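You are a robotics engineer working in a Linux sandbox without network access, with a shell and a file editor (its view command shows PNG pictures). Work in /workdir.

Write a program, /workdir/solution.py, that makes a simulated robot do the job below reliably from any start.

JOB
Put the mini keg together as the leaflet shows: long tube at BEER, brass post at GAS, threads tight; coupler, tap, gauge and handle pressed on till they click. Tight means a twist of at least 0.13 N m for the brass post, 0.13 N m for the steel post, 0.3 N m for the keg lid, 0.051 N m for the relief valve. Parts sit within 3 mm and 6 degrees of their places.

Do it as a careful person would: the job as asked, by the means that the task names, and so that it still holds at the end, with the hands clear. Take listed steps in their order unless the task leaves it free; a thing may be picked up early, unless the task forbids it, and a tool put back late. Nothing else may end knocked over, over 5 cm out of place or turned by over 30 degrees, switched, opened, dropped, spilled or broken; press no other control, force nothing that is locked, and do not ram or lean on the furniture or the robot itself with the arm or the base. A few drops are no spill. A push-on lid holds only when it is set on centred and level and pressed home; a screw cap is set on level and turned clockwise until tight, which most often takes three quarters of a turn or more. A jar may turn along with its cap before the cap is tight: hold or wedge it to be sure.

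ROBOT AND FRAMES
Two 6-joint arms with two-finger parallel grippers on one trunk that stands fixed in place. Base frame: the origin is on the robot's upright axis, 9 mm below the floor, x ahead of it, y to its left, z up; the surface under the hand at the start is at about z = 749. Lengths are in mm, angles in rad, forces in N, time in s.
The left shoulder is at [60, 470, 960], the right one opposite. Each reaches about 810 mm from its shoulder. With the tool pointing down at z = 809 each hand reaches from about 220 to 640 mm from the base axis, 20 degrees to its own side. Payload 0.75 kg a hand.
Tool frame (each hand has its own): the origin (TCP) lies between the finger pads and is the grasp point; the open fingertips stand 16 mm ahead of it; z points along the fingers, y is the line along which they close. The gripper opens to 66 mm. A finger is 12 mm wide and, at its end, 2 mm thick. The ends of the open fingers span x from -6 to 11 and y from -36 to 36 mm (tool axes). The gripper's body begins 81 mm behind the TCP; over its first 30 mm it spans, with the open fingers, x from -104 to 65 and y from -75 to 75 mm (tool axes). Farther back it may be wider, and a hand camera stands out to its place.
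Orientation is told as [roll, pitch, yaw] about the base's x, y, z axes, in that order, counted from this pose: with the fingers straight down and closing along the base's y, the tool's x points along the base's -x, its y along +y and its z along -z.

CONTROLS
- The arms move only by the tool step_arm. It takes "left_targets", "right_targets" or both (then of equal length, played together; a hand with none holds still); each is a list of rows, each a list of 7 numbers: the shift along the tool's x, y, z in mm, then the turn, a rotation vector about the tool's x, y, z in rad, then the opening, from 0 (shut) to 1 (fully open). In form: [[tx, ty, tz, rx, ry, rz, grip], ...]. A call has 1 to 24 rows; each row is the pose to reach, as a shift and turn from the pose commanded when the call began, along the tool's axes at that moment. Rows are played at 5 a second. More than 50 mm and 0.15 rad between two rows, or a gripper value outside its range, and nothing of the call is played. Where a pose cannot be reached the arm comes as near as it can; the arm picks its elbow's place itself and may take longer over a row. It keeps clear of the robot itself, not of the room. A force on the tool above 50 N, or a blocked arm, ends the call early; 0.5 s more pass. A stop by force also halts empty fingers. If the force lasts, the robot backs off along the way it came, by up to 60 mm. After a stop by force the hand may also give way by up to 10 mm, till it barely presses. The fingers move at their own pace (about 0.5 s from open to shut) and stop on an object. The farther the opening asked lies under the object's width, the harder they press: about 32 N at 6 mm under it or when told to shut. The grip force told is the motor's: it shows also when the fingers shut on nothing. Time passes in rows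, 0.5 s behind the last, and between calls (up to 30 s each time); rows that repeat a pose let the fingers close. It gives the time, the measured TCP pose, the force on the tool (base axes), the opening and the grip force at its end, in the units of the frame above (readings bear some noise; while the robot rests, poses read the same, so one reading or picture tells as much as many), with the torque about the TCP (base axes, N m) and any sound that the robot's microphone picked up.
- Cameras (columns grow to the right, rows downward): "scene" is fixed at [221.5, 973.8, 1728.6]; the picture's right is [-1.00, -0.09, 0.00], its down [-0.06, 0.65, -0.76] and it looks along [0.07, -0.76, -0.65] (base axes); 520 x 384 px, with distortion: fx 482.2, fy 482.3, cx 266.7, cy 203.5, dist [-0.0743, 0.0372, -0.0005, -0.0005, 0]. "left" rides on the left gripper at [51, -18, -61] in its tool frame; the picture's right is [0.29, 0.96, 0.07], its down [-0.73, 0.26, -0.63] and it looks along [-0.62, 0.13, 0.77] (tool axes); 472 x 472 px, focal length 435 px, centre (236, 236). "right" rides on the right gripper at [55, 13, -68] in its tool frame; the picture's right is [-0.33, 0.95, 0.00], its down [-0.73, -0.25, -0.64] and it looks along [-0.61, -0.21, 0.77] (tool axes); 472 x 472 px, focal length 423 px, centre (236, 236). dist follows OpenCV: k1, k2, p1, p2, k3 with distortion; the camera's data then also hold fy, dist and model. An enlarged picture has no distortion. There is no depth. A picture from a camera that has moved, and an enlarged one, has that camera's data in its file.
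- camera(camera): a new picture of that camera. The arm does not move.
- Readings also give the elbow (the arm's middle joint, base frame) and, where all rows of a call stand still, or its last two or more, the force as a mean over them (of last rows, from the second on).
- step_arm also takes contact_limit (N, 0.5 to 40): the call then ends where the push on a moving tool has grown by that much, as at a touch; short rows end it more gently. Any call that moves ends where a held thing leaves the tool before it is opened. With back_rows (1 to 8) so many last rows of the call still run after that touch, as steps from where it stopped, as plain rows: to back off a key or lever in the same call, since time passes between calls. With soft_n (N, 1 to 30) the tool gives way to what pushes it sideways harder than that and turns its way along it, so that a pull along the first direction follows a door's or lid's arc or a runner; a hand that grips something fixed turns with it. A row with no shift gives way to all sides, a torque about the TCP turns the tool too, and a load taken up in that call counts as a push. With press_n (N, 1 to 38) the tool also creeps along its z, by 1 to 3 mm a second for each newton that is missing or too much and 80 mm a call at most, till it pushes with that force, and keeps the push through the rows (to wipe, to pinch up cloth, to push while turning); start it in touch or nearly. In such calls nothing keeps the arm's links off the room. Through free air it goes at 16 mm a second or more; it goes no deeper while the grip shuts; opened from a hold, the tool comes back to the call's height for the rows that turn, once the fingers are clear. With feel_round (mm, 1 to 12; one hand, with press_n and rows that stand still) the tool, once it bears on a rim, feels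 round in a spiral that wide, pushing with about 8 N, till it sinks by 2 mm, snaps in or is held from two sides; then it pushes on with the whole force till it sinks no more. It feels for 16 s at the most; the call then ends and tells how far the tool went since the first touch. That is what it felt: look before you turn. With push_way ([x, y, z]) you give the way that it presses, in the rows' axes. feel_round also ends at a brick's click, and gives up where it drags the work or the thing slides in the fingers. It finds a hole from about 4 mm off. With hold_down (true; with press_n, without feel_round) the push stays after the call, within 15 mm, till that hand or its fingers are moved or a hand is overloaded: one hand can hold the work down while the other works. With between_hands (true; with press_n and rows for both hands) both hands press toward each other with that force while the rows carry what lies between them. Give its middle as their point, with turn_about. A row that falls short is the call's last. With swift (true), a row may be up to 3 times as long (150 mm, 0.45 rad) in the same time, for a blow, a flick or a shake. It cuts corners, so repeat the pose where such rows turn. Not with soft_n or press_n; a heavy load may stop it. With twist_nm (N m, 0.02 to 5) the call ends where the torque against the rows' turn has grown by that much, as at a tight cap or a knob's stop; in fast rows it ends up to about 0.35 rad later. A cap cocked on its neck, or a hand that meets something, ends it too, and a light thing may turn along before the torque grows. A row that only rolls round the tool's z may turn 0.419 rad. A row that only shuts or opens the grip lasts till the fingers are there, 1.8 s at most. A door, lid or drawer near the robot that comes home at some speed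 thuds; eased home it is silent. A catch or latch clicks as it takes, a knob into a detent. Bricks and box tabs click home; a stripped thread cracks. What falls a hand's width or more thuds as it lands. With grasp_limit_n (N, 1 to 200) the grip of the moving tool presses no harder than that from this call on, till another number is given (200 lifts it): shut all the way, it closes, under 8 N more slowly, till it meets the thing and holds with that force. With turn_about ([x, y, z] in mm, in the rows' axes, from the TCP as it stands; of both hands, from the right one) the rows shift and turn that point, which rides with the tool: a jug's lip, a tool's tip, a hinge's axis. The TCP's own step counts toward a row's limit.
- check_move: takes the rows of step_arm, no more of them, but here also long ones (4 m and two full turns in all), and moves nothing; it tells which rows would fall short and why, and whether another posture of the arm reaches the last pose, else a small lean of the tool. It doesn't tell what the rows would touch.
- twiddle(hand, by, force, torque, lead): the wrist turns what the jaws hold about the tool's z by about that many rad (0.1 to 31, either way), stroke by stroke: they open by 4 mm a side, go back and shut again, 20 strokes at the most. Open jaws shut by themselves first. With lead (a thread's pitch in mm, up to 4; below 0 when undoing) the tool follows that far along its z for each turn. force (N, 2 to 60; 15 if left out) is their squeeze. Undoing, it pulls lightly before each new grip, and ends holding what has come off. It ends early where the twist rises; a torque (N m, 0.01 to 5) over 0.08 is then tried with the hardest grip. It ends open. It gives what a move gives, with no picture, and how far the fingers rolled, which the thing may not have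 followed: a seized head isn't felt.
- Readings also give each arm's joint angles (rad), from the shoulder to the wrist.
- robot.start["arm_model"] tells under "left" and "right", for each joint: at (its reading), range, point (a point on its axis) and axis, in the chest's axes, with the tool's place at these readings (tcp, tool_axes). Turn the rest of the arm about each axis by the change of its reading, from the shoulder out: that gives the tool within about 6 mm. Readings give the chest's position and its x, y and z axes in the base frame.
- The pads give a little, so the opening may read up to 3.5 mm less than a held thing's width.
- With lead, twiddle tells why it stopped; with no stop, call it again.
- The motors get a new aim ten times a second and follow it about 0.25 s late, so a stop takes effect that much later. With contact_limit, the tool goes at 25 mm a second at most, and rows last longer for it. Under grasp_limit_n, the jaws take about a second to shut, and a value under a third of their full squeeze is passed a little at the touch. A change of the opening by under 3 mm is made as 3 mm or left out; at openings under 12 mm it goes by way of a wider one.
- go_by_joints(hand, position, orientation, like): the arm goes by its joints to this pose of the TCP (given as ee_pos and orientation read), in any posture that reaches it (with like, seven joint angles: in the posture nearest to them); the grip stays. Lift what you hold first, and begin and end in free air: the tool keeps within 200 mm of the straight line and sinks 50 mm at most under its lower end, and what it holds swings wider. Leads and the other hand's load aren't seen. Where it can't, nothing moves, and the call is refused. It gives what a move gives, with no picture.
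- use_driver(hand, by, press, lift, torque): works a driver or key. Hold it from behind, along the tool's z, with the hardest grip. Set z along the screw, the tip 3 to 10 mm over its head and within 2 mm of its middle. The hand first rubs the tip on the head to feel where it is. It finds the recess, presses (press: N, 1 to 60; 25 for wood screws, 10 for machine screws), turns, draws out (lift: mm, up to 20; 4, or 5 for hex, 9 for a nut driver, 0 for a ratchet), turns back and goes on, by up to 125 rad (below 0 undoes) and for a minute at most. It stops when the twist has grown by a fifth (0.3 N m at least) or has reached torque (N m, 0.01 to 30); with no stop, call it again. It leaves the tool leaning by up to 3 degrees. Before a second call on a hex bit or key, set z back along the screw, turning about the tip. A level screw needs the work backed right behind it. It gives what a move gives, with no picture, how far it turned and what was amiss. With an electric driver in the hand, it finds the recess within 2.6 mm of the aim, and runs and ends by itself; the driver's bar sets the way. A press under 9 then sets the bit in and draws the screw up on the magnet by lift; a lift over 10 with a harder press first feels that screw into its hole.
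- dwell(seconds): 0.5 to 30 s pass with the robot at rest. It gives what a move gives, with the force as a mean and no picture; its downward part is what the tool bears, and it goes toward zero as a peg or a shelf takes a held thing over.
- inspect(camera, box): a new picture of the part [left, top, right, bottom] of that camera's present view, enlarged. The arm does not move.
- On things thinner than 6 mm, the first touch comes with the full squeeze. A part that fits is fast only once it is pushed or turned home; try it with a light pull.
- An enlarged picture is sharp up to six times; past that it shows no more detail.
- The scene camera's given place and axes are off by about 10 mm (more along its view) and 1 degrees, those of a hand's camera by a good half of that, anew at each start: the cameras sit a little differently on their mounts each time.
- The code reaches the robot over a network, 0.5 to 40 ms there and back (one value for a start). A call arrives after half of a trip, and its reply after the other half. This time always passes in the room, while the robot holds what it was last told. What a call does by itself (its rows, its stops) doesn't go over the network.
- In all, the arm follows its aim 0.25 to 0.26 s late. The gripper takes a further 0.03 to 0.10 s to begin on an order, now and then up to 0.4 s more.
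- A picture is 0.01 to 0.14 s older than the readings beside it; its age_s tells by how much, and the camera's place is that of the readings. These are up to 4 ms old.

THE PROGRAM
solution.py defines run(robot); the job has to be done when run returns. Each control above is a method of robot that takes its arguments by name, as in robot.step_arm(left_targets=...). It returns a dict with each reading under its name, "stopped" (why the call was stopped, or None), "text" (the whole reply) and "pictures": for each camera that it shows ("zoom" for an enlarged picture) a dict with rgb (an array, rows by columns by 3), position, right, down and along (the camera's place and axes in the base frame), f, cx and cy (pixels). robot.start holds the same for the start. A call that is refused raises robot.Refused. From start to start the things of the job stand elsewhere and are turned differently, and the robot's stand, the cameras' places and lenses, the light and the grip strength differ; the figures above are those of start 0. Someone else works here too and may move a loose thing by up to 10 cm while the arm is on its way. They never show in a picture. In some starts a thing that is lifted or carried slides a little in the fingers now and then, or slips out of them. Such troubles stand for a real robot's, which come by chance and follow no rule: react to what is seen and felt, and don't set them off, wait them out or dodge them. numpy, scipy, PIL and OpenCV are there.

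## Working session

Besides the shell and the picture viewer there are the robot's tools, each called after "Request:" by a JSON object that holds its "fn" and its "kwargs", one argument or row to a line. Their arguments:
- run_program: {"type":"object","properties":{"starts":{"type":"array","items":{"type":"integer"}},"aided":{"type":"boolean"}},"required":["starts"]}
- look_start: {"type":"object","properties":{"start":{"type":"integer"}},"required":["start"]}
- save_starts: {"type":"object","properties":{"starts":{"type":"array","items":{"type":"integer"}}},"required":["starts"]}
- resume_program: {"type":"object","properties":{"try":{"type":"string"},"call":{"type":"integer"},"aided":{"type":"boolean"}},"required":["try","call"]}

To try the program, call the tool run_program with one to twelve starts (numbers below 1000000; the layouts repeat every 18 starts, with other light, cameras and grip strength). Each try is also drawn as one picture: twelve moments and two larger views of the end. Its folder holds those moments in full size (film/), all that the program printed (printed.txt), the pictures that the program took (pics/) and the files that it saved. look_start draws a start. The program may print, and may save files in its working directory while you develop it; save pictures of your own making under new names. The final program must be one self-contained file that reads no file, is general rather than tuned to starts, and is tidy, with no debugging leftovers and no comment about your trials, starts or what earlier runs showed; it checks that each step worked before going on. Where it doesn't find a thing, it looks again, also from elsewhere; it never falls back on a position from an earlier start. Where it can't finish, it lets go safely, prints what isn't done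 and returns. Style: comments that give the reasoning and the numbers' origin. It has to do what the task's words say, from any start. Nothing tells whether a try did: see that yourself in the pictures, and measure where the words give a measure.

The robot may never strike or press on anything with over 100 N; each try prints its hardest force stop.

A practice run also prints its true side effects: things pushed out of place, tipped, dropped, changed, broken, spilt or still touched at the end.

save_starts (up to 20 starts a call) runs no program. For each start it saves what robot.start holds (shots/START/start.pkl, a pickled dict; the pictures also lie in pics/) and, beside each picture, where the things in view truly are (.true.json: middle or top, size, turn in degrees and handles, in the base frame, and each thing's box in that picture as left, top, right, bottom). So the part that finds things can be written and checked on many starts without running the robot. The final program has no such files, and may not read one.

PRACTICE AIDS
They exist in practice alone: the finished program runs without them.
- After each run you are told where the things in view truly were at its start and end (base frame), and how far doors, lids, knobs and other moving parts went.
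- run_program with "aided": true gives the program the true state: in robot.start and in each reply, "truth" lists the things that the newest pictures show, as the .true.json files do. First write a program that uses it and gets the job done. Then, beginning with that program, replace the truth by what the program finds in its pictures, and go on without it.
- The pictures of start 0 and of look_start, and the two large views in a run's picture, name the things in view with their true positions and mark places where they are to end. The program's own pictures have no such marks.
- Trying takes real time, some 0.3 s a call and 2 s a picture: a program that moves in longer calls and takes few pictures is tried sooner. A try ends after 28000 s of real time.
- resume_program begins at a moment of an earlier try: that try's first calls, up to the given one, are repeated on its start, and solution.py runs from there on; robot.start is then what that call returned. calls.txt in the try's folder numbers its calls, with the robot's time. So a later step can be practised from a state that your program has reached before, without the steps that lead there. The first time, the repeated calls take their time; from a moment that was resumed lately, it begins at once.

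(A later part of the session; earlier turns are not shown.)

```bash
cd /workdir && cat src/00_head.py src/10_geometry.py src/20_solids.py src/25_parts.py
```

```text
"""Assemble the mini keg."""
import collections
import contextlib
import functools
import itertools

import cv2
import numpy as np
from scipy import ndimage
from scipy.optimize import least_squares, linear_sum_assignment
from scipy.spatial.distance import cdist
from scipy.spatial.transform import Rotation
# ---------------------------------------------------------------------------
# Rigid-body helpers. A pose is a 4x4 matrix; lengths are mm, angles rad.
# ---------------------------------------------------------------------------
EX, EY, EZ = np.eye(3)
DOWN = np.diag([-1.0, 1.0, -1.0])  # the tool's axes at orientation [0, 0, 0]


def norm(v):
    return np.linalg.norm(v, axis=-1)


def unit(v):
    v = np.asarray(v, float)
    return v / np.maximum(norm(v), 1e-12)[..., None]


def wrap(angle):
    return (angle + np.pi) % (2 * np.pi) - np.pi


def heading(v):
    return np.arctan2(v[1], v[0])


def rot(vector):
    return cv2.Rodrigues(np.array(vector, float))[0]


def rotvec(R):
    return Rotation.from_matrix(R[..., :3, :3]).as_rotvec()


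def rx(angle):
    return rot(EX * angle)


def ry(angle):
    return rot(EY * angle)


def rz(angle):
    return rot(EZ * angle)


def angle_between(a, b):
    return np.arctan2(norm(np.cross(a, b)), np.dot(a, b))


def swing(a, b):
    """The smallest rotation that takes direction a to direction b."""
    return rot(unit(np.cross(a, b)) * angle_between(a, b))


def pose(R=np.eye(3), p=(0, 0, 0)):
    T = np.eye(4)
    T[:3, :3], T[:3, 3] = R, p
    return T


def at(x, y, z):
    return pose(p=(x, y, z))


def inv(T):
    return pose(T[:3, :3].T, -T[:3, :3].T @ T[:3, 3])


def apply(T, points):
    return np.asarray(points, float) @ T[:3, :3].T + T[:3, 3]


def shifted(T, shift):
    return pose(T[:3, :3], T[:3, 3] + shift)


def nudged(T, step):
    """T shifted by step[:3] and turned about its own origin by step[3:]."""
    return pose(rot(step[3:]) @ T[:3, :3], T[:3, 3] + step[:3])


def difference(A, B):
    """The step for which nudged(B, step) is A."""
    return np.concatenate([(A - B)[..., :3, 3], rotvec(A[..., :3, :3] @ np.swapaxes(B[..., :3, :3], -1, -2))], -1)


def lever(arm):
    """Turns a step of a pose into the step of a point that is fixed to it by that arm."""
    return np.block([[np.eye(3), np.cross(arm, np.eye(3))], [np.zeros((3, 3)), np.eye(3)]])


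def turned_about(T, R, point):
    return pose(R @ T[:3, :3], point + R @ (T[:3, 3] - point))
# ---------------------------------------------------------------------------
# Shapes. Every part is a few bodies of revolution, so its outline in a picture
# can be computed for any pose and laid over what the camera really sees.
# ---------------------------------------------------------------------------
class Solid:
    """A body of revolution about the z axis of its frame.

    The profile runs from the bottom round the outside to the top. Each row is
    (radius, height, how clearly that rim shows from 0 to 1, colour of the
    surface from there to the next row). With sides it is a prism, and the
    radii are those of its flats.
    """

    def __init__(self, rows, frame=np.eye(4), sides=0):
        self.rows, self.frame, self.sides = rows, frame, sides
        self.r, self.z, self.rim = np.array([row[:3] for row in rows], float).T
        self.colours = [row[3] for row in rows]
        self.normals = unit(np.c_[np.diff(self.z), -np.diff(self.r)])
        self.extent = norm(frame[:3, 3]) + np.hypot(self.r, self.z).max()

    def placed(self, T, scale=1.0):
        rows = [(r * scale, z * scale, rim, colour) for r, z, rim, colour in self.rows]
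        return Solid(rows, T @ pose(self.frame[:3, :3], self.frame[:3, 3] * scale), self.sides)

    def outline(self, eye, gap):
        """Rows of point, tangent, outward normal and weight, about gap apart."""
        eye = apply(inv(self.frame), eye)
        pieces = []

        def add(angle, r, z, tangent, normal, weight):
            out = np.c_[np.cos(angle), np.sin(angle), 0 * angle]
            points = out * np.reshape(r, (-1, 1)) + EZ * np.reshape(z, (-1, 1))
            pieces.append(np.c_[points, tangent + 0 * out, out * normal[0] + EZ * normal[1], weight + 0 * angle])

        sector = 2 * np.pi / max(self.sides, 1)
        for i in np.flatnonzero(self.r):
            count = int(np.clip(2 * np.pi * self.r[i] / gap, 12, 120))
            angle = (np.arange(count) + 0.5) * 2 * np.pi / count
            facing = np.round(angle / sector) * sector if self.sides else angle
            faces = self.normals[max(i - 1, 0):i + 1]
            toward = (np.outer(faces[:, 0], eye[0] * np.cos(facing) + eye[1] * np.sin(facing) - self.r[i])
                      + faces[:, 1:] * (eye[2] - self.z[i])) > 0
            # Even a faint rim shows where the surface turns away from the eye there.
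            weight = np.maximum(self.rim[i] * toward.any(0), 0.7 * (toward[0] != toward[-1]))
            angle, facing = angle[weight > 0], facing[weight > 0]
            add(angle, self.r[i] / np.cos(angle - facing), self.z[i], np.c_[-np.sin(facing), np.cos(facing), 0 * angle],
                unit(faces.sum(0)), weight[weight > 0])
        for i, (nr, nz) in enumerate(self.normals):
            count = min(int(np.hypot(self.r[i + 1] - self.r[i], self.z[i + 1] - self.z[i]) / gap + 0.4), 40)
            if nr < 0.05 or count == 0:
                continue
            t = (np.arange(count) + 0.5) / count
            r, z = self.r[i] + t * (self.r[i + 1] - self.r[i]), self.z[i] + t * (self.z[i + 1] - self.z[i])
            for k in range(self.sides):
                add((k + 0.5) * sector + 0 * t, r / np.cos(sector / 2), z, EZ, (nr, nz), 1.0)
            # A smooth side shows where the line of sight grazes it.
            graze = (r + nz * (z - eye[2]) / nr) / max(norm(eye[:2]), 1e-6)
            seen = np.abs(graze) < 1
            for side in () if self.sides else (-1, 1):
                angle = heading(eye) + side * np.arccos(graze[seen])
                add(angle, r[seen], z[seen], np.c_[-nz * np.cos(angle), -nz * np.sin(angle), nr + 0 * angle], (nr, nz), 1.0)
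        rows = np.vstack(pieces + [np.zeros((0, 10))])
        R = self.frame[:3, :3]
        return np.c_[apply(self.frame, rows[:, :3]), rows[:, 3:6] @ R.T, rows[:, 6:9] @ R.T, rows[:, 9]]

    def surface(self, gap):
        """Points spread over the surface, their normals and their colours."""
        points, normals, colours = [], [], []
        for i, (nr, nz) in enumerate(self.normals):
            (r0, r1), (z0, z1) = self.r[i:i + 2], self.z[i:i + 2]
            count = int(np.pi * (r0 + r1) * np.hypot(r1 - r0, z1 - z0) / gap ** 2 + 0.5)
            t = (np.arange(count) + 0.5) / max(count, 1)
            if abs(r1 - r0) > 0.1:
                t = (np.sqrt(r0 ** 2 + t * (r1 ** 2 - r0 ** 2)) - r0) / (r1 - r0)
            angle = 2.39996 * np.arange(count)  # the golden angle spreads them evenly
            out = np.c_[np.cos(angle), np.sin(angle), 0 * angle]
            points.append(out * (r0 + t * (r1 - r0))[:, None] + EZ * (z0 + t * (z1 - z0))[:, None])
            normals.append(out * nr + EZ * nz)
            colours += [self.colours[i]] * count
        return apply(self.frame, np.vstack(points)), np.vstack(normals) @ self.frame[:3, :3].T, np.array(colours, str)

    def distance(self, points):
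        """How far the points lie outside, with each outer wall taken as a full cylinder."""
        p = apply(inv(self.frame), points)
        walls = np.flatnonzero(self.normals[:, 0] > 0.05)
        radii = np.maximum(self.r[walls], self.r[walls + 1]) / (np.cos(np.pi / self.sides) if self.sides else 1)
        out = norm(p[..., :2])[..., None] - radii
        over = np.maximum(self.z[walls] - p[..., 2:], p[..., 2:] - self.z[walls + 1])
        return np.where((out > 0) & (over > 0), np.hypot(out, over), np.maximum(out, over)).min(-1)

    def hides(self, points, eye):
        """Which points' lines of sight cross one of the profile's cones."""
        back = inv(self.frame)
        p = apply(back, points)
        d = apply(back, eye) - p
        flat = np.maximum((d[:, :2] ** 2).sum(1), 1e-9)
        near = (p[:, 0] * d[:, 1] - p[:, 1] * d[:, 0]) ** 2 / flat < self.r.max() ** 2
        p, d = p[near], d[near]
        rise = np.where(np.abs(np.diff(self.z)) < 1e-3, 1e-3, np.diff(self.z))[:, None]
        u0, u1 = (p[:, 2] - self.z[:-1, None]) / rise, d[:, 2] / rise
        r0, r1 = self.r[:-1, None] + u0 * np.diff(self.r)[:, None], u1 * np.diff(self.r)[:, None]
        a = flat[near] - r1 ** 2
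        b = (p[:, :2] * d[:, :2]).sum(1) - r0 * r1
        square = b ** 2 - a * ((p[:, :2] ** 2).sum(1) - r0 ** 2)
        hidden = np.zeros(len(points), bool)
        for sign in (-1, 1):
            t = (-b + sign * np.sqrt(np.maximum(square, 0))) / np.where(a == 0, 1e-12, a)
            u = u0 + t * u1
            hidden[near] |= ((square > 0) & (t > 0) & (t < 1) & (u >= 0) & (u <= 1)).any(0)
        return hidden


class Block:
    """A convex body with eight corners: four round one end, then the same four round the other.

    Of a stub, such as a black fingertip, only the silhouette shows, and it goes on past the second end.
    """

    FACES = np.array([[0, 1, 2, 3], [4, 5, 6, 7]] + [[i, (i + 1) % 4, (i + 1) % 4 + 4, i + 4] for i in range(4)])

    def __init__(self, corners, stub=False):
        self.corners, self.stub = np.array(corners, float), stub
        self.extent = norm(self.corners).max()
        faces = self.corners[self.FACES]
        middles = faces.mean(1)
        normals = unit(np.cross(faces[:, 2] - faces[:, 0], faces[:, 3] - faces[:, 1]))
        self.normals = normals * np.sign((normals * (middles - self.corners.mean(0))).sum(1))[:, None]
        self.levels = (self.normals * middles).sum(1)

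    def placed(self, T, scale=1.0):
        return Block(apply(T, self.corners * scale), self.stub)

    def outline(self, eye, gap):
        toward = self.normals @ eye > self.levels
        pieces = []
        for i in range(4):
            edges = [(i, (i + 1) % 4, 0), (i, i + 4, 2 + (i - 1) % 4), (i + 4, (i + 1) % 4 + 4, 1)]
            for start, end, face in edges[:2] if self.stub else edges:
                if toward[2 + i] != toward[face] or toward[face] and not self.stub:
                    edge = self.corners[end] - self.corners[start]
                    count = int(norm(edge) / gap) + 1
                    points = self.corners[start] + np.outer((np.arange(count) + 0.5) / count, edge)
                    pieces.append(np.c_[points, np.tile(np.r_[unit(edge), 0, 0, 0, 1], (count, 1))])
        return np.vstack(pieces)

    def distance(self, points):
        return (points @ self.normals.T - self.levels).max(-1)

    def hides(self, points, eye):
        outside = points @ self.normals.T - self.levels + 0.3  # taken smaller, so that it does not hide its own edges
        rate = (eye - points) @ self.normals.T
        crossing = -outside / np.where(rate == 0, 1e-12, rate)
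        return np.where(rate < 0, crossing, 0).max(1, initial=0) < np.where(rate < 0, 1, crossing).min(1, initial=1)


def box(length, width, height, x=0.0, y=0.0):
    return Block([(x + i * length / 2, y + j * width / 2, z) for z in (height, 0) for i, j in ((1, 1), (-1, 1), (-1, -1), (1, -1))])


def placed(shape, T, scale=1.0):
    return [solid.placed(T, scale) for solid in shape]


def unhidden(points, eye, solids):
    seen = np.ones(len(points), bool)
    for solid in solids:
        seen[seen] = ~solid.hides(points[seen], eye)
    return seen
# ---------------------------------------------------------------------------
# The parts, measured in close-up pictures of the smallest kit. All parts of a
# kit share one scale, which the calibration finds. A part's origin is the middle
# of the end that goes on first, and its z points up once it is fitted. Barb,
# spout and dial point along -y. The keg's origin is the middle of its top face,
# and its x points from GAS to BEER.
# ---------------------------------------------------------------------------
PORT, KEG_HEIGHT, KEG_RADIUS, NECK_HEIGHT, NECK_RADIUS = 62.8, 143.6, 91.9, 16.87, 22.69


def rod(start, end, radius, rim, colour):
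    way = np.subtract(end, start)
    rows = [(radius, 0, 0, colour), (radius, norm(way), rim, colour), (0, norm(way), 0, colour)]
    return Solid(rows, pose(swing(EZ, unit(way)), start))


def port_shape(x, colour):
    return Solid([(17.57, 0, 1, colour), (12.83, 0, 0.4, "steel"), (12.83, 1.7, 0, "steel"), (12.33, 2.2, 0.4, "steel"),
                  (6.85, 2.2, 0, "steel"), (6.85, 10.28, 0, "steel"), (5.95, 11.18, 0.3, "steel"),
                  (4.24, 11.18, 1, "hole"), (4.24, 0, 0, "hole")], at(x, 0, 0))


def tube_shape(length):
    return [Solid([(0, 0, 0, "steel"), (3.79, 0, 0.5, "steel"), (3.79, length - 1.93, 0, "steel"),
                   (6.485, length - 1.93, 0.5, "steel"), (6.485, length, 1, "steel"), (3.4, length, 0.6, "hole"),
                   (3.4, length - 9, 0, "hole")])]


def post_shape(metal):
    return [Solid([(7.47, 0, 0, metal), (10.5, 0, 0.7, metal), (10.5, 13.24, 0.7, metal), (9.14, 13.24, 0, metal)], sides=6),
            Solid([(7.47, 8, 0, "hole"), (7.47, 0, 1, metal), (9.14, 0, 0, metal), (9.14, 13.24, 0.3, metal),
                   (9.14, 23.14, 1, "black"), (9.14, 24.86, 1, metal), (9.14, 30.38, 0, metal), (7.87, 31.55, 0.3, metal),
                   (4.18, 31.55, 0.7, "hole"), (4.18, 27, 0, "hole")])]


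def socket_body(colour):
    return Solid([(10.78, 15, 0, "hole"), (10.78, 0, 1, colour), (15.1, 0, 0.7, colour), (15.1, 11.48, 0.5, colour),
                  (13.23, 11.48, 0, colour), (13.23, 18.78, 0.3, colour), (13.23, 40.18, 0.3, colour),
                  (10.46, 43.09, 0.3, colour), (3.75, 43.09, 0.3, "steel"), (3.75, 53, 0, "steel"),
                  (3.15, 53.64, 0.4, "steel"), (0, 53.64, 0, "steel")])


SHAPES = {
    "keg": [Solid([(0, -KEG_HEIGHT, 0, "black"), (90.4, -KEG_HEIGHT, 0, "black"), (KEG_RADIUS, -142.1, 0, "black"),
                   (KEG_RADIUS, -122.6, 0, "black"), (90.26, -121.6, 0.5, "steel")]
                  + [(80.81 + 9.45 * np.cos(a), 9.45 * (np.sin(a) - 1), 0, "steel") for a in np.linspace(0, np.pi / 2, 6)]
                  + [(22.69, 0, 0, "steel"), (22.69, 15.97, 0, "steel"), (21.93, 16.87, 0.4, "steel"),
                     (19.72, 16.87, 1, "hole"), (19.72, 0, 0, "hole")]),
            port_shape(-PORT, "yellow"), port_shape(PORT, "black")],
    "short tube": tube_shape(44.89),
    "long tube": tube_shape(143.2),
    "poppet": [Solid([(0, 0, 0, "steel"), (1.3, 0, 0, "steel"), (2.3, 1, 0.3, "steel"), (2.3, 5.55, 0, "steel"),
                      (4.7, 5.55, 0, "steel"), (5.25, 6.1, 0.3, "steel"), (5.25, 8.05, 0.3, "steel"), (5.2, 19.45, 1, "red"),
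                      (5.2, 21.39, 0.2, "red"), (3.6, 23.1, 0, "red"), (2.9, 23.1, 1, "steel"), (2, 25.87, 0.4, "steel"),
                      (0, 25.87, 0, "steel")])],
    "brass post": post_shape("brass"),
    "steel post": post_shape("steel"),
    "seal": [Solid([(23.72, 0.3, 0, "red"), (24, 0, 0, "red"), (27.45, 0, 0, "red"), (27.75, 0.3, 0, "red"),
                    (27.75, 4.45, 0, "red"), (27.45, 4.75, 0.3, "red"), (24, 4.75, 0.3, "red"), (23.72, 4.45, 0, "red"),
                    (23.72, 0.3, 0, "red"), (24, 0, 0, "red")])],
    "lid": [Solid([(23, 0, 0, "steel"), (27.8, 0, 0.5, "steel"), (27.8, 14.79, 1, "steel"), (26.2, 17.02, 1, "steel"),
                   (3.78, 17.02, 0, "steel"), (3.78, 23.2, 0, "steel"), (3.1, 23.95, 0.3, "steel"), (0, 23.95, 0, "steel")])],
    "valve": [Solid([(4.2, 6, 0, "hole"), (4.2, 0, 1, "blue"), (8.95, 0, 0.7, "blue"), (9.03, 8.3, 0.2, "blue"),
                     (9.03, 16.01, 0.5, "blue"), (5.62, 19.98, 0.5, "blue"), (1.68, 19.98, 0.7, "steel"),
                     (1.68, 24.92, 0.4, "steel"), (0, 24.92, 0, "steel")])],
    "coupler": [socket_body("grey"), rod((0, -12, 31.46), (0, -28.64, 31.46), 4.35, 0.5, "steel")],
    "tap": [socket_body("black"), rod((0, -12, 32.63), (0, -36.78, 32.63), 3.82, 0, "steel"),
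            rod((0, -36.78, 32.63), (0, -44.23, 18.09), 3.82, 0.5, "steel")],
    "gauge": [Solid([(4.4, 8, 0, "hole"), (4.4, 0, 1, "brass"), (8.19, 0, 0.7, "brass"), (8.19, 11.06, 0.7, "brass"),
                     (5.82, 11.06, 0, "brass"), (5.82, 16, 0, "brass")]),
              Solid([(0, -8.57, 0, "black"), (17.21, -8.57, 0.4, "black"), (19.1, -6.68, 0.4, "black"),
                     (19.1, 8.57, 1, "white"), (0, 8.57, 0, "white")], pose(rx(np.pi / 2), (0, 0, 34.54)))],
    "handle": [Solid([(4.2, 8, 0, "hole"), (4.2, 0, 1, "steel"), (8.15, 0, 0.7, "steel"), (8.15, 11.03, 1, "wood"),
                      (11.5, 55.51, 0, "wood"), (10.49, 60.23, 0.2, "wood"), (6.84, 62.93, 0.2, "wood"),
                      (0, 62.93, 0, "wood")])],
    "rack": [box(199.7, 57, 28.5)],
    "board": [box(209.1, 66.6, 9.5), box(65, 4.7, 17, -66, 10.5), box(65, 4.7, 17, -66, -10.5),
              rod((10, 0, 9.5), (10, 0, 19), 3.8, 1, "wood"), rod((76, 0, 9.5), (76, 0, 19), 3.8, 1, "wood")],
}
SLOTS = (-78, -26, 26, 78)  # the rack's holes
RACKED = {"short tube": 4, "long tube": 4, "poppet": 23}  # how high over the table these stand in them

# How a part can rest: its axis' tilt from upright and its spin about that axis, in degrees.
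RESTS = {
    "short tube": [(0, 0), (86.4, 0), (180, 0)], "long tube": [(0, 0), (88.9, 0)], "poppet": [(0, 0), (90, 0)],
    "brass post": [(0, 0), (90, 0), (180, 0)], "steel post": [(0, 0), (90, 0), (180, 0)], "lid": [(0, 0)],
    "seal": [(tilt, 0) for tilt in range(0, 50, 12)],  # when it falls, it may lean on something
    "valve": [(0, 0), (90, 0)], "coupler": [(0, 0), (93.4, 20), (93.4, 160)], "tap": [(0, 0), (93.8, 14), (93.8, 166)],
    "gauge": [(0, 0), (90, 90), (90, -90)], "handle": [(0, 0), (86.4, 0)],
}
# Where the fingers may pinch a part: the height on its axis, the width there, and what speaks against it. The short
# tube's flange, the posts' hexagon and the gauge's rim and stem hold less steadily than the rest.
POST_PINCHES = [(23.5, 18.3, 0), (7, 21, 1), (7, 23.8, 1)]
SOCKET_PINCHES = [(34, 26.45, 0), (26, 26.45, 0), (19.5, 26.45, 0), (7, 30.2, 0)]
PINCHES = {
    "short tube": [(27, 7.58, 0), (30, 7.58, 0), (34, 7.58, 0), (32, 11.6, 3)], "long tube": [(122, 7.58, 0)],
    "poppet": [(17, 10.5, 0)], "brass post": POST_PINCHES, "steel post": POST_PINCHES,
    "seal": [(6.9, 4.5, 0), (7.6, 4.5, 2)], "lid": [(9, 55.6, 0)], "valve": [(11, 18.05, 0)], "coupler": SOCKET_PINCHES, "tap": SOCKET_PINCHES,
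    "gauge": [(34.5, 17.14, 0), (34.5, 38.2, 0.3), (7.5, 16.4, 1)], "handle": [(35, 20.3, 0)],
}
SEAL_WALL = 25.6  # the soft seal stays round only if it is pinched by its wall, this far from its axis
# How the seal may come to sit on the neck: how far off its axis, how high, and how tilted (rad), by the shapes of both.
SEAL_SITS = [(0, 0, 0), (0, 9, 0), (3, 17, 0), (1, 6, 0.22), (1, 9, 0.27), (3, 9.5, 0.37), (8, 11, 0.45), (15, 11.5, 0.47),
             (25, 12, 0.5)]
POINTED = ("coupler", "tap", "gauge")  # the parts whose spin shows in the leaflet's view from above
TOPPLY = ("long tube", "poppet")  # these do not stand by themselves

# The leaflet's steps. Each seat has its x on the keg and three heights of the part's origin over the keg's top: where
# it first meets its seat, where the fingers let it go, and where it ends once it has dropped, been screwed or clicked.
Seat = collections.namedtuple("Seat", "name x entry loose home")
SEATS = [Seat("long tube", PORT, 11.2, -99, -130.1), Seat("short tube", -PORT, 11.2, -5, -31.8),
         Seat("poppet", -PORT, 13.1, 7.5, 7.5), Seat("poppet", PORT, 13.1, 7.5, 7.5),
         Seat("brass post", -PORT, 33.5, 6.6, 2.3), Seat("steel post", PORT, 33.5, 6.6, 2.3),
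         Seat("seal", 0, 19.5, 17.5, 0), Seat("lid", 0, 16.9, 9.5, 4.4), Seat("valve", 0, 28.4, 26.2, 21.4),
         Seat("coupler", -PORT, 34, 17.1, 16.3), Seat("tap", PORT, 34, 17.1, 16.3),
         Seat("gauge", -PORT, 70, 60, 59.4), Seat("handle", PORT, 70, 60, 59.4)]
# Threads: the twist that the job asks for (N m), the fingertips' height on the part, and the squeeze (N) for running it down.
THREADS = {"brass post": (0.13, 18, 10), "steel post": (0.13, 18, 10), "lid": (0.3, 6, 9), "valve": (0.051, 5, 7)}
# Push fits: the height of the face that the fingertips press on, and how far they are open there, to clear a stud.
PUSHES = {"coupler": (43.09, 13), "tap": (43.09, 13), "gauge": (53.64, 4), "handle": (62.93, 3)}
```

```bash
cd /workdir && cat src/30_picture.py src/35_chain.py src/40_room.py
```

```text
# ---------------------------------------------------------------------------
# Pictures, and fitting a shape's outline to their edges.
# ---------------------------------------------------------------------------
UNSEEN = 0.25  # the score of an outline point that cannot be seen
FARTHEST_SLIDE = 45  # in cells; farther off, an outline's perspective no longer holds


class Picture:
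    """A hand camera's picture, with the camera's pose as well as it is known."""

    def __init__(self, data, camera):
        self.rgb, self.camera = data["rgb"], camera
        self.f = data["f"]
        self.centre = np.array([data["cx"], data["cy"]]) - 0.5  # counted from the first pixel's middle
        self.size = np.array(self.rgb.shape[1::-1])
        self.free = np.ones(self.rgb.shape[:2], np.uint8)  # 0 where a finger covers the view
        # Colour differences count double: mirror-like parts differ little from the wood in brightness.
        mix = np.float32([[0.33, 0.33, 0.33], [1, -1, 0], [0.5, 0.5, -1]])
        smooth = cv2.GaussianBlur(cv2.transform(self.rgb.astype(np.float32), mix), (0, 0), 1.0)
        self.slopes = [cv2.Sobel(smooth, cv2.CV_32F, *order, scale=0.125) for order in ((1, 0), (0, 1))]
        self.logs = np.log(cv2.GaussianBlur(self.rgb.astype(np.float32), (0, 0), 1.2) + 8)
        self.cache = {}

    @property
    def eye(self):
        return self.camera[:3, 3]

    def project(self, points):
        local = apply(inv(self.camera), points)
        return local[..., :2] / np.maximum(local[..., 2:], 1.0) * self.f + self.centre

    def ray(self, pixels):
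        flat = (np.asarray(pixels, float) - self.centre) / self.f
        return flat @ self.camera[:3, :2].T + self.camera[:3, 2]

    def on_level(self, pixels, z):
        ray = self.ray(pixels)
        return self.eye + ray * ((z - self.eye[2]) / np.minimum(ray[..., 2:], -0.02))

    def mm_per_pixel(self, point):
        return max((point - self.eye) @ self.camera[:3, 2], 20.0) / self.f

    def cover(self, corners):
        """Mark what lies behind a convex body as unseen."""
        hull = cv2.convexHull(np.clip(self.project(corners), -2e4, 2e4).astype(np.int32))
        cv2.fillConvexPoly(self.free, hull, 0)
        cv2.polylines(self.free, [hull], True, 0, int(4 + self.f / 120))

    def shows(self, pixels, margin=3):
        inside = ((pixels > margin) & (pixels < self.size - 1 - margin)).all(-1)
        index = np.clip(np.round(pixels), 0, self.size - 1).astype(int)
        return inside & (self.free[index[..., 1], index[..., 0]] > 0)

    def outline(self, shape, T, others=(), gap_px=5.0):
        """The visible outline of the shape at T: points, pixels, pixel normals, weights."""
        eye = apply(inv(T), self.eye)
        rows = np.vstack([solid.outline(eye, gap_px * self.mm_per_pixel(T[:3, 3])) for solid in shape])
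        rows = rows[self.shows(self.project(apply(T, rows[:, :3])))]
        lifted = rows[:, :3] + 0.12 * rows[:, 6:9]  # off the surface, so that it does not hide its own edge
        rows = rows[unhidden(lifted, eye, shape) & unhidden(apply(T, lifted), self.eye, others)]
        points = apply(T, rows[:, :3])
        pixels = self.project(points)
        along = (self.project(apply(T, rows[:, :3] + 0.05 * rows[:, 3:6])) - pixels) / 0.05
        shortened = np.minimum(norm(along) * norm(points - self.eye) / self.f, 1)  # edges seen end-on count less
        return points, pixels, unit(along)[:, ::-1] * [1, -1], rows[:, 9] * shortened

    def nearest_edges(self, pixels, normals, reach):
        """For each pixel, the offset along its normal to the likeliest edge, and that edge's clarity."""
        half = int(2.5 * reach) + 2
        steps = np.arange(-half, half + 1)
        grid = (pixels[:, None] + steps[:, None] * normals[:, None]).astype(np.float32)
        gx, gy = (cv2.remap(slope, grid, None, cv2.INTER_LINEAR) for slope in self.slopes)
        nx, ny = normals[:, 0, None, None], normals[:, 1, None, None]
        across, along = norm(gx * nx + gy * ny), norm(gx * ny - gy * nx)
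        left, mid, right = across[:, :-2], across[:, 1:-1], across[:, 2:]
        strength = np.maximum(mid - 1.5 * along[:, 1:-1], 0) * (mid >= left) * (mid > right) * self.shows(grid[:, 1:-1])
        clarity = strength ** 2 / (strength ** 2 + 2.0 ** 2)  # grain gives slopes of about 1 level a pixel
        best = np.argmax(clarity * strength ** 0.3 * np.exp(-0.5 * (steps[1:-1] / reach) ** 2), 1)
        pick = np.arange(len(pixels)), best
        bend = np.minimum(left[pick] - 2 * mid[pick] + right[pick], -1e-6)
        return steps[1:-1][best] + np.clip(0.5 * (left[pick] - right[pick]) / bend, -0.5, 0.5), clarity[pick]

    def edge_maps(self, cell):
        """Edge clarity for eight directions on a grid of that many pixels; unseen places are indifferent."""
        if cell not in self.cache:
            gx, gy = self.slopes
            xx, xy, yy = ((a * b).sum(2) for a, b in ((gx, gx), (gx, gy), (gy, gy)))
            maps = []
            for angle in np.arange(8) * np.pi / 8:
                c, s = float(np.cos(angle)), float(np.sin(angle))
                across = np.maximum(c * c * xx + 2 * c * s * xy + s * s * yy, 0)
                strength = np.maximum(np.sqrt(across) - 2 * np.sqrt(np.abs(xx + yy - across)), 0)
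                clarity = cv2.dilate(strength ** 2 / (strength ** 2 + 3.0 ** 2), np.ones((cell | 1, cell | 1), np.uint8))
                clarity[self.free == 0] = UNSEEN
                maps.append(self.coarse(clarity, cell))
            self.cache[cell] = np.array([np.pad(layer, FARTHEST_SLIDE + 1, constant_values=UNSEEN) for layer in maps])
        return self.cache[cell]

    def coarse(self, image, cell):
        columns, rows = self.size // cell
        return cv2.resize(image[:rows * cell, :columns * cell], (columns, rows), interpolation=cv2.INTER_AREA)

    def pull(self, points, normals):
        """How fast each point's pixel moves along its normal when the point moves."""
        local = apply(inv(self.camera), points)
        rate = np.c_[normals, -(normals * local[:, :2]).sum(1) / local[:, 2]] * (self.f / local[:, 2:])
        return rate @ self.camera[:3, :3].T


class Fit:
    """A fitted pose, the share of its outline that lies on edges, and what the pictures tell of it."""

    def __init__(self, T, score=0.0, count=0, information=np.zeros((6, 6))):
        self.T, self.score, self.count, self.information = T, score, count, information


def spread(shift, turn, axes=np.eye(3)):
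    """Information matrix of a pose known to these deviations along and about the axes."""
    both = np.kron(np.eye(2), axes)
    return both @ np.diag(np.r_[np.ones(3) * shift, np.ones(3) * turn] ** -2.0) @ both.T


def fit_outline(pictures, shape, T, prior, others=(), reaches=(5, 3, 2, 1.3, 1, 1), expected=None):
    """Move the shape till its outline lies on the pictures' edges.

    The search narrows over the rounds (reaches, in pixels). The prior holds the
    pose near the expected one in the directions that the pictures leave open.
    """
    expected = T if expected is None else expected
    result = Fit(T)
    for reach in reaches:
        rates, offsets, weights, total = [], [], [], 0.0
        for picture in pictures:
            points, pixels, normals, weight = picture.outline(shape(picture) if callable(shape) else shape, T, others)
            if len(points):
                offset, clarity = picture.nearest_edges(pixels, normals, reach)
                pull = picture.pull(points, normals)
                rates.append(np.c_[pull, np.cross(points - T[:3, 3], pull)])
                offsets.append(offset)
                weights.append(weight * clarity)
                total += weight.sum()
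        if total < 5:
            return Fit(T)
        rates, offsets, weights = np.vstack(rates), np.concatenate(offsets), np.concatenate(weights)
        step, away = np.zeros(6), difference(T, expected)
        for width in (1.5 * reach, 0.8 * reach, 0.5 * reach):
            w = weights / (1 + ((offsets - rates @ step) / width) ** 2) ** 2
            information = rates.T @ (rates * w[:, None]) / reach ** 2
            step = np.linalg.solve(information + prior, rates.T @ (w * offsets) / reach ** 2 - prior @ away)
        T = nudged(T, step)
        score = weights @ np.exp(-0.5 * (offsets - rates @ step) ** 2) / total
        result = Fit(T, score, total, information)
    return result


def slide_scores(picture, shape, T, reach, others, cell):
    """How well the outline lies on edges when it is slid over the picture, by up to reach cells each way."""
    _, pixels, normals, weights = picture.outline(shape, T, others, gap_px=1.6 * cell)
    if weights.sum() < 4:
        return np.full((2 * reach + 1,) * 2, UNSEEN, np.float32)
    layers = np.round(np.arctan2(normals[:, 1], normals[:, 0]) * 8 / np.pi).astype(int) % 8
    windows = np.lib.stride_tricks.sliding_window_view(picture.edge_maps(cell), (2 * reach + 1,) * 2, axis=(1, 2))
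    columns, rows = ((pixels + 0.5) // cell).astype(int).T + FARTHEST_SLIDE + 1 - reach
    return np.tensordot((weights / weights.sum()).astype(np.float32), windows[layers, rows, columns], 1)


def slide(picture, shape, T, reach_mm, others=(), cell=3, keep=1):
    """Slide the outline over the picture. Gives the best scores with their shifts in pixels."""
    reach = int(min(reach_mm / picture.mm_per_pixel(T[:3, 3]) / cell + 1, FARTHEST_SLIDE))
    scores = slide_scores(picture, shape, T, reach, others, cell)
    rows, columns = np.nonzero(scores == cv2.dilate(scores, np.ones((5, 5), np.uint8)))
    order = np.argsort(1e-5 * np.hypot(rows - reach, columns - reach) - scores[rows, columns])[:keep]
    return [(scores[rows[i], columns[i]], cell * np.array([columns[i] - reach, rows[i] - reach])) for i in order]


def refine(pictures, shape, start, prior, others, expected=None):
    """The better of a narrow search, which keeps to the nearest edges, and a wide one."""
    return max((fit_outline(pictures, shape, start, prior, others, wide + (4, 3, 2, 1.3, 1, 1), expected)
                for wide in ((), (12, 9, 6))), key=lambda fit: fit.score)


def locate(pictures, shape, T, reach_mm, prior, others=()):
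    """Fit a shape that may lie up to reach_mm from T. The first picture is the one that is searched."""
    first, best = pictures[0], Fit(T)
    cell = int(np.clip(reach_mm / first.mm_per_pixel(T[:3, 3]) / 10, 3, 6))
    for _, shift in slide(first, shape(first) if callable(shape) else shape, T, reach_mm, others, cell, keep=2):
        start = shifted(T, first.camera[:3, :2] @ shift * first.mm_per_pixel(T[:3, 3]))
        best = max(best, refine(pictures, shape, start, prior, others, T), key=lambda fit: fit.score)
    return best
# ---------------------------------------------------------------------------
# An arm's geometry. Lengths and ranges are those of robot.start["arm_model"];
# the ranges are narrowed a little, and the elbow is kept from stretching straight.
# ---------------------------------------------------------------------------
UPPER_ARM, CRANK, FOREARM, HAND = 305.85, 0.19595, 300.0, 199.7
LOWEST = np.array([-3.0, -1.7, 0.45, -3.0, -1.78, -3.0])
HIGHEST = np.array([3.0, 1.19, 2.9, 3.0, 2.15, 3.0])
STRAIGHT_WRIST = 0.3  # with less bend than this, small turns of the tool swing the forearm round
WIDEST = 66.0


def spins(axis, angles):
    """Rotation matrices about one axis, for an array of angles."""
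    cross = np.cross(np.eye(3), axis)
    angles = np.asarray(angles)[..., None, None]
    return np.eye(3) + np.sin(angles) * cross + (1 - np.cos(angles)) * (cross @ cross)


class Chain:
    """Joint readings to tool pose and back.

    The errors are what the readings don't know of: six joint offsets, the tilt (2)
    and shift (3) of the shoulder, and the three links' lengths.
    """

    def __init__(self, shoulder, errors=np.zeros(14)):
        self.offsets = errors[:6]
        self.base = pose(rot([errors[6], errors[7], 0]), shoulder + errors[8:11])
        self.upper, self.fore, self.hand = np.array([UPPER_ARM, FOREARM, HAND]) + errors[11:14]

    def links(self, joints):
        """Elbow, wrist and tool pose, for one posture or an array of them."""
        q = (joints + self.offsets).T
        waist = self.base[:3, :3] @ spins(EZ, q[0])
        elbow = self.base[:3, 3] + (waist @ spins(EY, q[1] + CRANK))[..., 2] * self.upper
        forearm = waist @ spins(EY, q[1] + q[2])
        wrist = elbow + forearm[..., 2] * self.fore
        T = np.zeros(wrist.shape[:-1] + (4, 4)) + np.eye(4)
        T[..., :3, :3] = forearm @ spins(EZ, q[3]) @ spins(EY, q[4]) @ spins(EZ, q[5])
        T[..., :3, 3] = wrist + T[..., :3, 2] * self.hand
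        return elbow, wrist, T

    def tool(self, joints):
        return self.links(joints)[2]

    def solutions(self, T):
        """The two elbow-up postures for each tool pose (the wrist can bend either way), in range or not."""
        T = inv(self.base) @ T
        x, y, z = np.moveaxis(T[..., :3, 3] - T[..., :3, 2] * self.hand, -1, 0)
        cosine = (x * x + y * y + z * z - self.upper ** 2 - self.fore ** 2) / (2 * self.upper * self.fore)
        bend = np.arccos(np.clip(cosine, -1, 1))
        lean = np.arctan2(np.hypot(x, y), z) - np.arctan2(self.fore * np.sin(bend), self.upper + self.fore * np.cos(bend))
        M = spins(EY, -lean - bend) @ spins(EZ, -np.arctan2(y, x)) @ T[..., :3, :3]
        M = np.moveaxis(M, (-2, -1), (0, 1))
        both = [[np.arctan2(y, x), lean - CRANK, bend + CRANK, np.arctan2(s * M[1, 2], s * M[0, 2]),
                 s * np.arctan2(np.hypot(M[0, 2], M[1, 2]), M[2, 2]), np.arctan2(s * M[2, 1], -s * M[2, 0])] for s in (1, -1)]
        return wrap(np.moveaxis(both, (0, 1), (-2, -1)) - self.offsets)

    def postures(self, T):
        """The postures for the tool poses that are in range and keep the wrist bent."""
        joints = self.solutions(T).reshape(-1, 6)
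        return joints[(leeway(joints) > 0) & (np.abs(joints[:, 4]) > STRAIGHT_WRIST)]

    def nearest(self, T, near):
        """The posture for T with the wrist bent the same way as in another."""
        return self.solutions(T)[int(near[4] < 0)]

    def line(self, start, T, step=12.0):
        """The postures along the straight way from a posture to the pose T."""
        first = self.tool(start)
        way = difference(T, first)
        count = int(max(norm(way[:3]) / step, norm(way[3:]) / 0.08)) + 1
        path = [start]
        for share in np.arange(1, count + 1) / count:
            path.append(self.nearest(nudged(first, way * share), path[-1]))
        return np.array(path[1:])


def leeway(joints):
    return np.minimum(joints - LOWEST, HIGHEST - joints).min(-1)


def outreach(joints):
    """The sine of the wrist's lean from right over the shoulder. Near zero, rows lose the waist's angle."""
    return np.sin(joints[..., 1] + (joints[..., 2] + CRANK) / 2)


def fingers(opening):
    """The corners of the two fingers' front 41 mm, from their outlines in the hand cameras."""
    corners = np.array([(-1.8, 0, 16), (8.3, 0, 16), (8.3, 1.6, 16), (-1.8, 1.6, 16),
                        (-15.9, 3.84, -25), (15, 3.84, -25), (16.5, 19.5, -25), (-13.9, 19.5, -25)])
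    return [(corners + EY * opening / 2) * [1, side, 1] for side in (1, -1)]


def gripper_balls():
    """Balls (x, y, z, radius in the tool frame) that cover the shut gripper, and how they move as it opens."""
    balls = []
    for side, finger in zip((0.5, -0.5), fingers(0)):
        ends = [np.vstack([end, (end[[0, 2]] + end[[1, 3]]) / 2]) for end in (finger[:4], finger[4:])]
        for share in (0, 0.15, 0.35, 0.6, 0.9, 1.3, 1.75):
            balls += [(*point, 0, side) for point in ends[0] + share * (ends[1] - ends[0])]
    balls += [(x, y, -96, 17, 0) for x in (-16, 16) for y in (-61, -31, 0, 31, 61)]  # the fingers' rail
    balls += [(55, y, z, 15, 0) for y in (-12, 12) for z in (-75, -95)]  # the camera
    balls += [(x, 0, -115, 30, 0) for x in (-45, -85)]  # the bracket opposite it
    balls = np.array(balls + [(0, 0, z, 40, 0) for z in (-130, -165, -200)])
    return balls[:, :4], np.outer(balls[:, 4], [0, 1, 0, 0])


GRIPPER, GRIPPER_SPREAD = gripper_balls()
# ---------------------------------------------------------------------------
# What stands on the table, and how far an arm is from it.
# ---------------------------------------------------------------------------
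STAND = 177.0  # the robot's own platform, a slab from z = 772 to 840, reaches this far ahead


class Trouble(Exception):
    """A step did not work."""


class Lost(Trouble):
    """A part is not in the fingers as it should be."""


class NoWay(Trouble):
    """An arm finds no free way to a posture."""


class Unreachable(Trouble):
    """No grasp brings a part to where it should go."""


class Thing:
    """A part or an obstacle. While a hand holds it, in_hand is its pose in that tool's frame."""

    def __init__(self, name, shape, T=np.eye(4)):
        self.name, self.shape, self.T = name, shape, T
        self.in_hand = None
        self.extent = max(solid.extent for solid in shape)

    @property
    def place(self):
        return self.T[:3, 3]

    def distance(self, points):
        local = apply(inv(self.T), points)
        return np.min([solid.distance(local) for solid in self.shape], axis=0)


def sized(name, scale):
    return placed(SHAPES[name], np.eye(4), scale)


class Part(Thing):
    def __init__(self, seat, scale):
        super().__init__(seat.name, sized(seat.name, scale))
        self.seat = seat
        self.clicked = self.done = False
        self.skin, self.normals, self.colours = map(np.concatenate, zip(*[solid.surface(1.2) for solid in self.shape]))
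        self.length = self.skin[:, 2].max()
        self.middle = EZ * self.length / 2
        self.shunned = []  # the arms and grasps that failed to pick it up
        self.perched = False  # whether it was just seen sitting wrongly on its seat
        self.cramped = False  # whether the hands lacked the room to get at it
        # Points on the rims and along the axis stand for the part when it is carried past things.
        around = spins(EZ, np.arange(8) * np.pi / 4)[..., 0]
        points = np.vstack([apply(solid.frame, np.vstack([around * r + EZ * z for r, z in zip(solid.r, solid.z)]
                                                         + [EZ * z for z in np.arange(solid.z.min(), solid.z.max(), 15)]))
                            for solid in self.shape])
        points = points[np.unique(np.round(points / 4), axis=0, return_index=True)[1]]
        self.balls = np.c_[points, np.zeros(len(points))]
        # Its resting poses on the level z = 0, with the middle of its axis over the origin.
        turns = [ry(tilt) @ rz(spin) for tilt, spin in np.radians(RESTS[self.name])]
        self.rests = [pose(R, [-R[0, 2] * self.length / 2, 0, -(self.skin @ R[2]).min()]) for R in turns]

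    @property
    def centre(self):
        return apply(self.T, self.middle)


class Room:
    def __init__(self):
        self.table = 760.0  # the highest that the task allows, till the calibration has measured it
        self.scale = 1.07  # the middle of the kits' sizes, likewise
        self.things = [Thing("stand", [box(400, 1600, 68)], at(STAND - 200, 0, 772)),
                       Thing("mast", [box(400, 600, 1200)], at(-250, 0, 700))]
        self.keg = Thing("keg", sized("keg", self.scale), at(450, 0, 749 + KEG_HEIGHT * self.scale))  # till it is seen
        self.things.append(self.keg)
        # What may stand on a table that has not been surveyed: parts up to the long tube's height, and the leaflet behind.
        self.unknown = [Thing("parts", [box(700, 1500, 190)], at(540, 0, 760)), Thing("far", [box(300, 1500, 290)], at(760, 0, 760))]
        self.arms = []
        self.holders = []  # the rack and the drying board
        self.parts = []  # in the leaflet's order; those whose places are known are also among the things
        self.fitted = []  # the parts that are on their seats
        self.top = self.backdrop = None  # where the table's top is, and what stands behind it
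        self.at_work = None  # the part that is being fitted
        self.chance = np.random.default_rng(0)

    @property
    def loose(self):
        return [part for part in self.parts if part not in self.fitted]

    @contextlib.contextmanager
    def unsurveyed(self):
        """Keep the arms high for a while."""
        self.things += self.unknown
        try:
            yield
        finally:
            self.forget(*self.unknown)

    def forget(self, *things):
        self.things = [thing for thing in self.things if thing not in things]

    def seat_pose(self, seat, height):
        return self.keg.T @ at(seat.x * self.scale, 0, height * self.scale)

    def move_keg(self, T):
        for thing in self.fitted:
            thing.T = T @ inv(self.keg.T) @ thing.T
        self.keg.T = T

    def clearance(self, balls, ignore=(), enough=60.0):
        """For each set of balls, the smallest distance to the table and to what is not in a hand."""
        gaps = np.minimum(balls[..., 2] - balls[..., 3] - self.table, enough) if "table" not in ignore else (
            np.full(balls.shape[:-1], enough))
        for thing in self.things:
            if thing.in_hand is None and thing not in ignore:
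                near = norm(balls[..., :3] - thing.place) - balls[..., 3] < thing.extent + enough
                if near.any():
                    gaps[near] = np.minimum(gaps[near], thing.distance(balls[near][:, :3]) - balls[near][:, 3])
        return gaps.min(-1)

    def solids(self, point, ignore=()):
        """The solids, in the base frame, that may hide what a camera looks for near the point."""
        return [solid.placed(thing.T) for thing in self.things if thing not in ignore and thing.name in SHAPES
                and (thing is self.keg or thing.distance(point) < 70) for solid in thing.shape]


def carried(balls, T):
    """The balls at each of the poses T."""
    points = balls[..., :3] @ np.swapaxes(T[..., :3, :3], -1, -2) + T[..., None, :3, 3]
    return np.concatenate([points, np.broadcast_to(balls[..., 3:], points.shape[:-1] + (1,))], -1)
```

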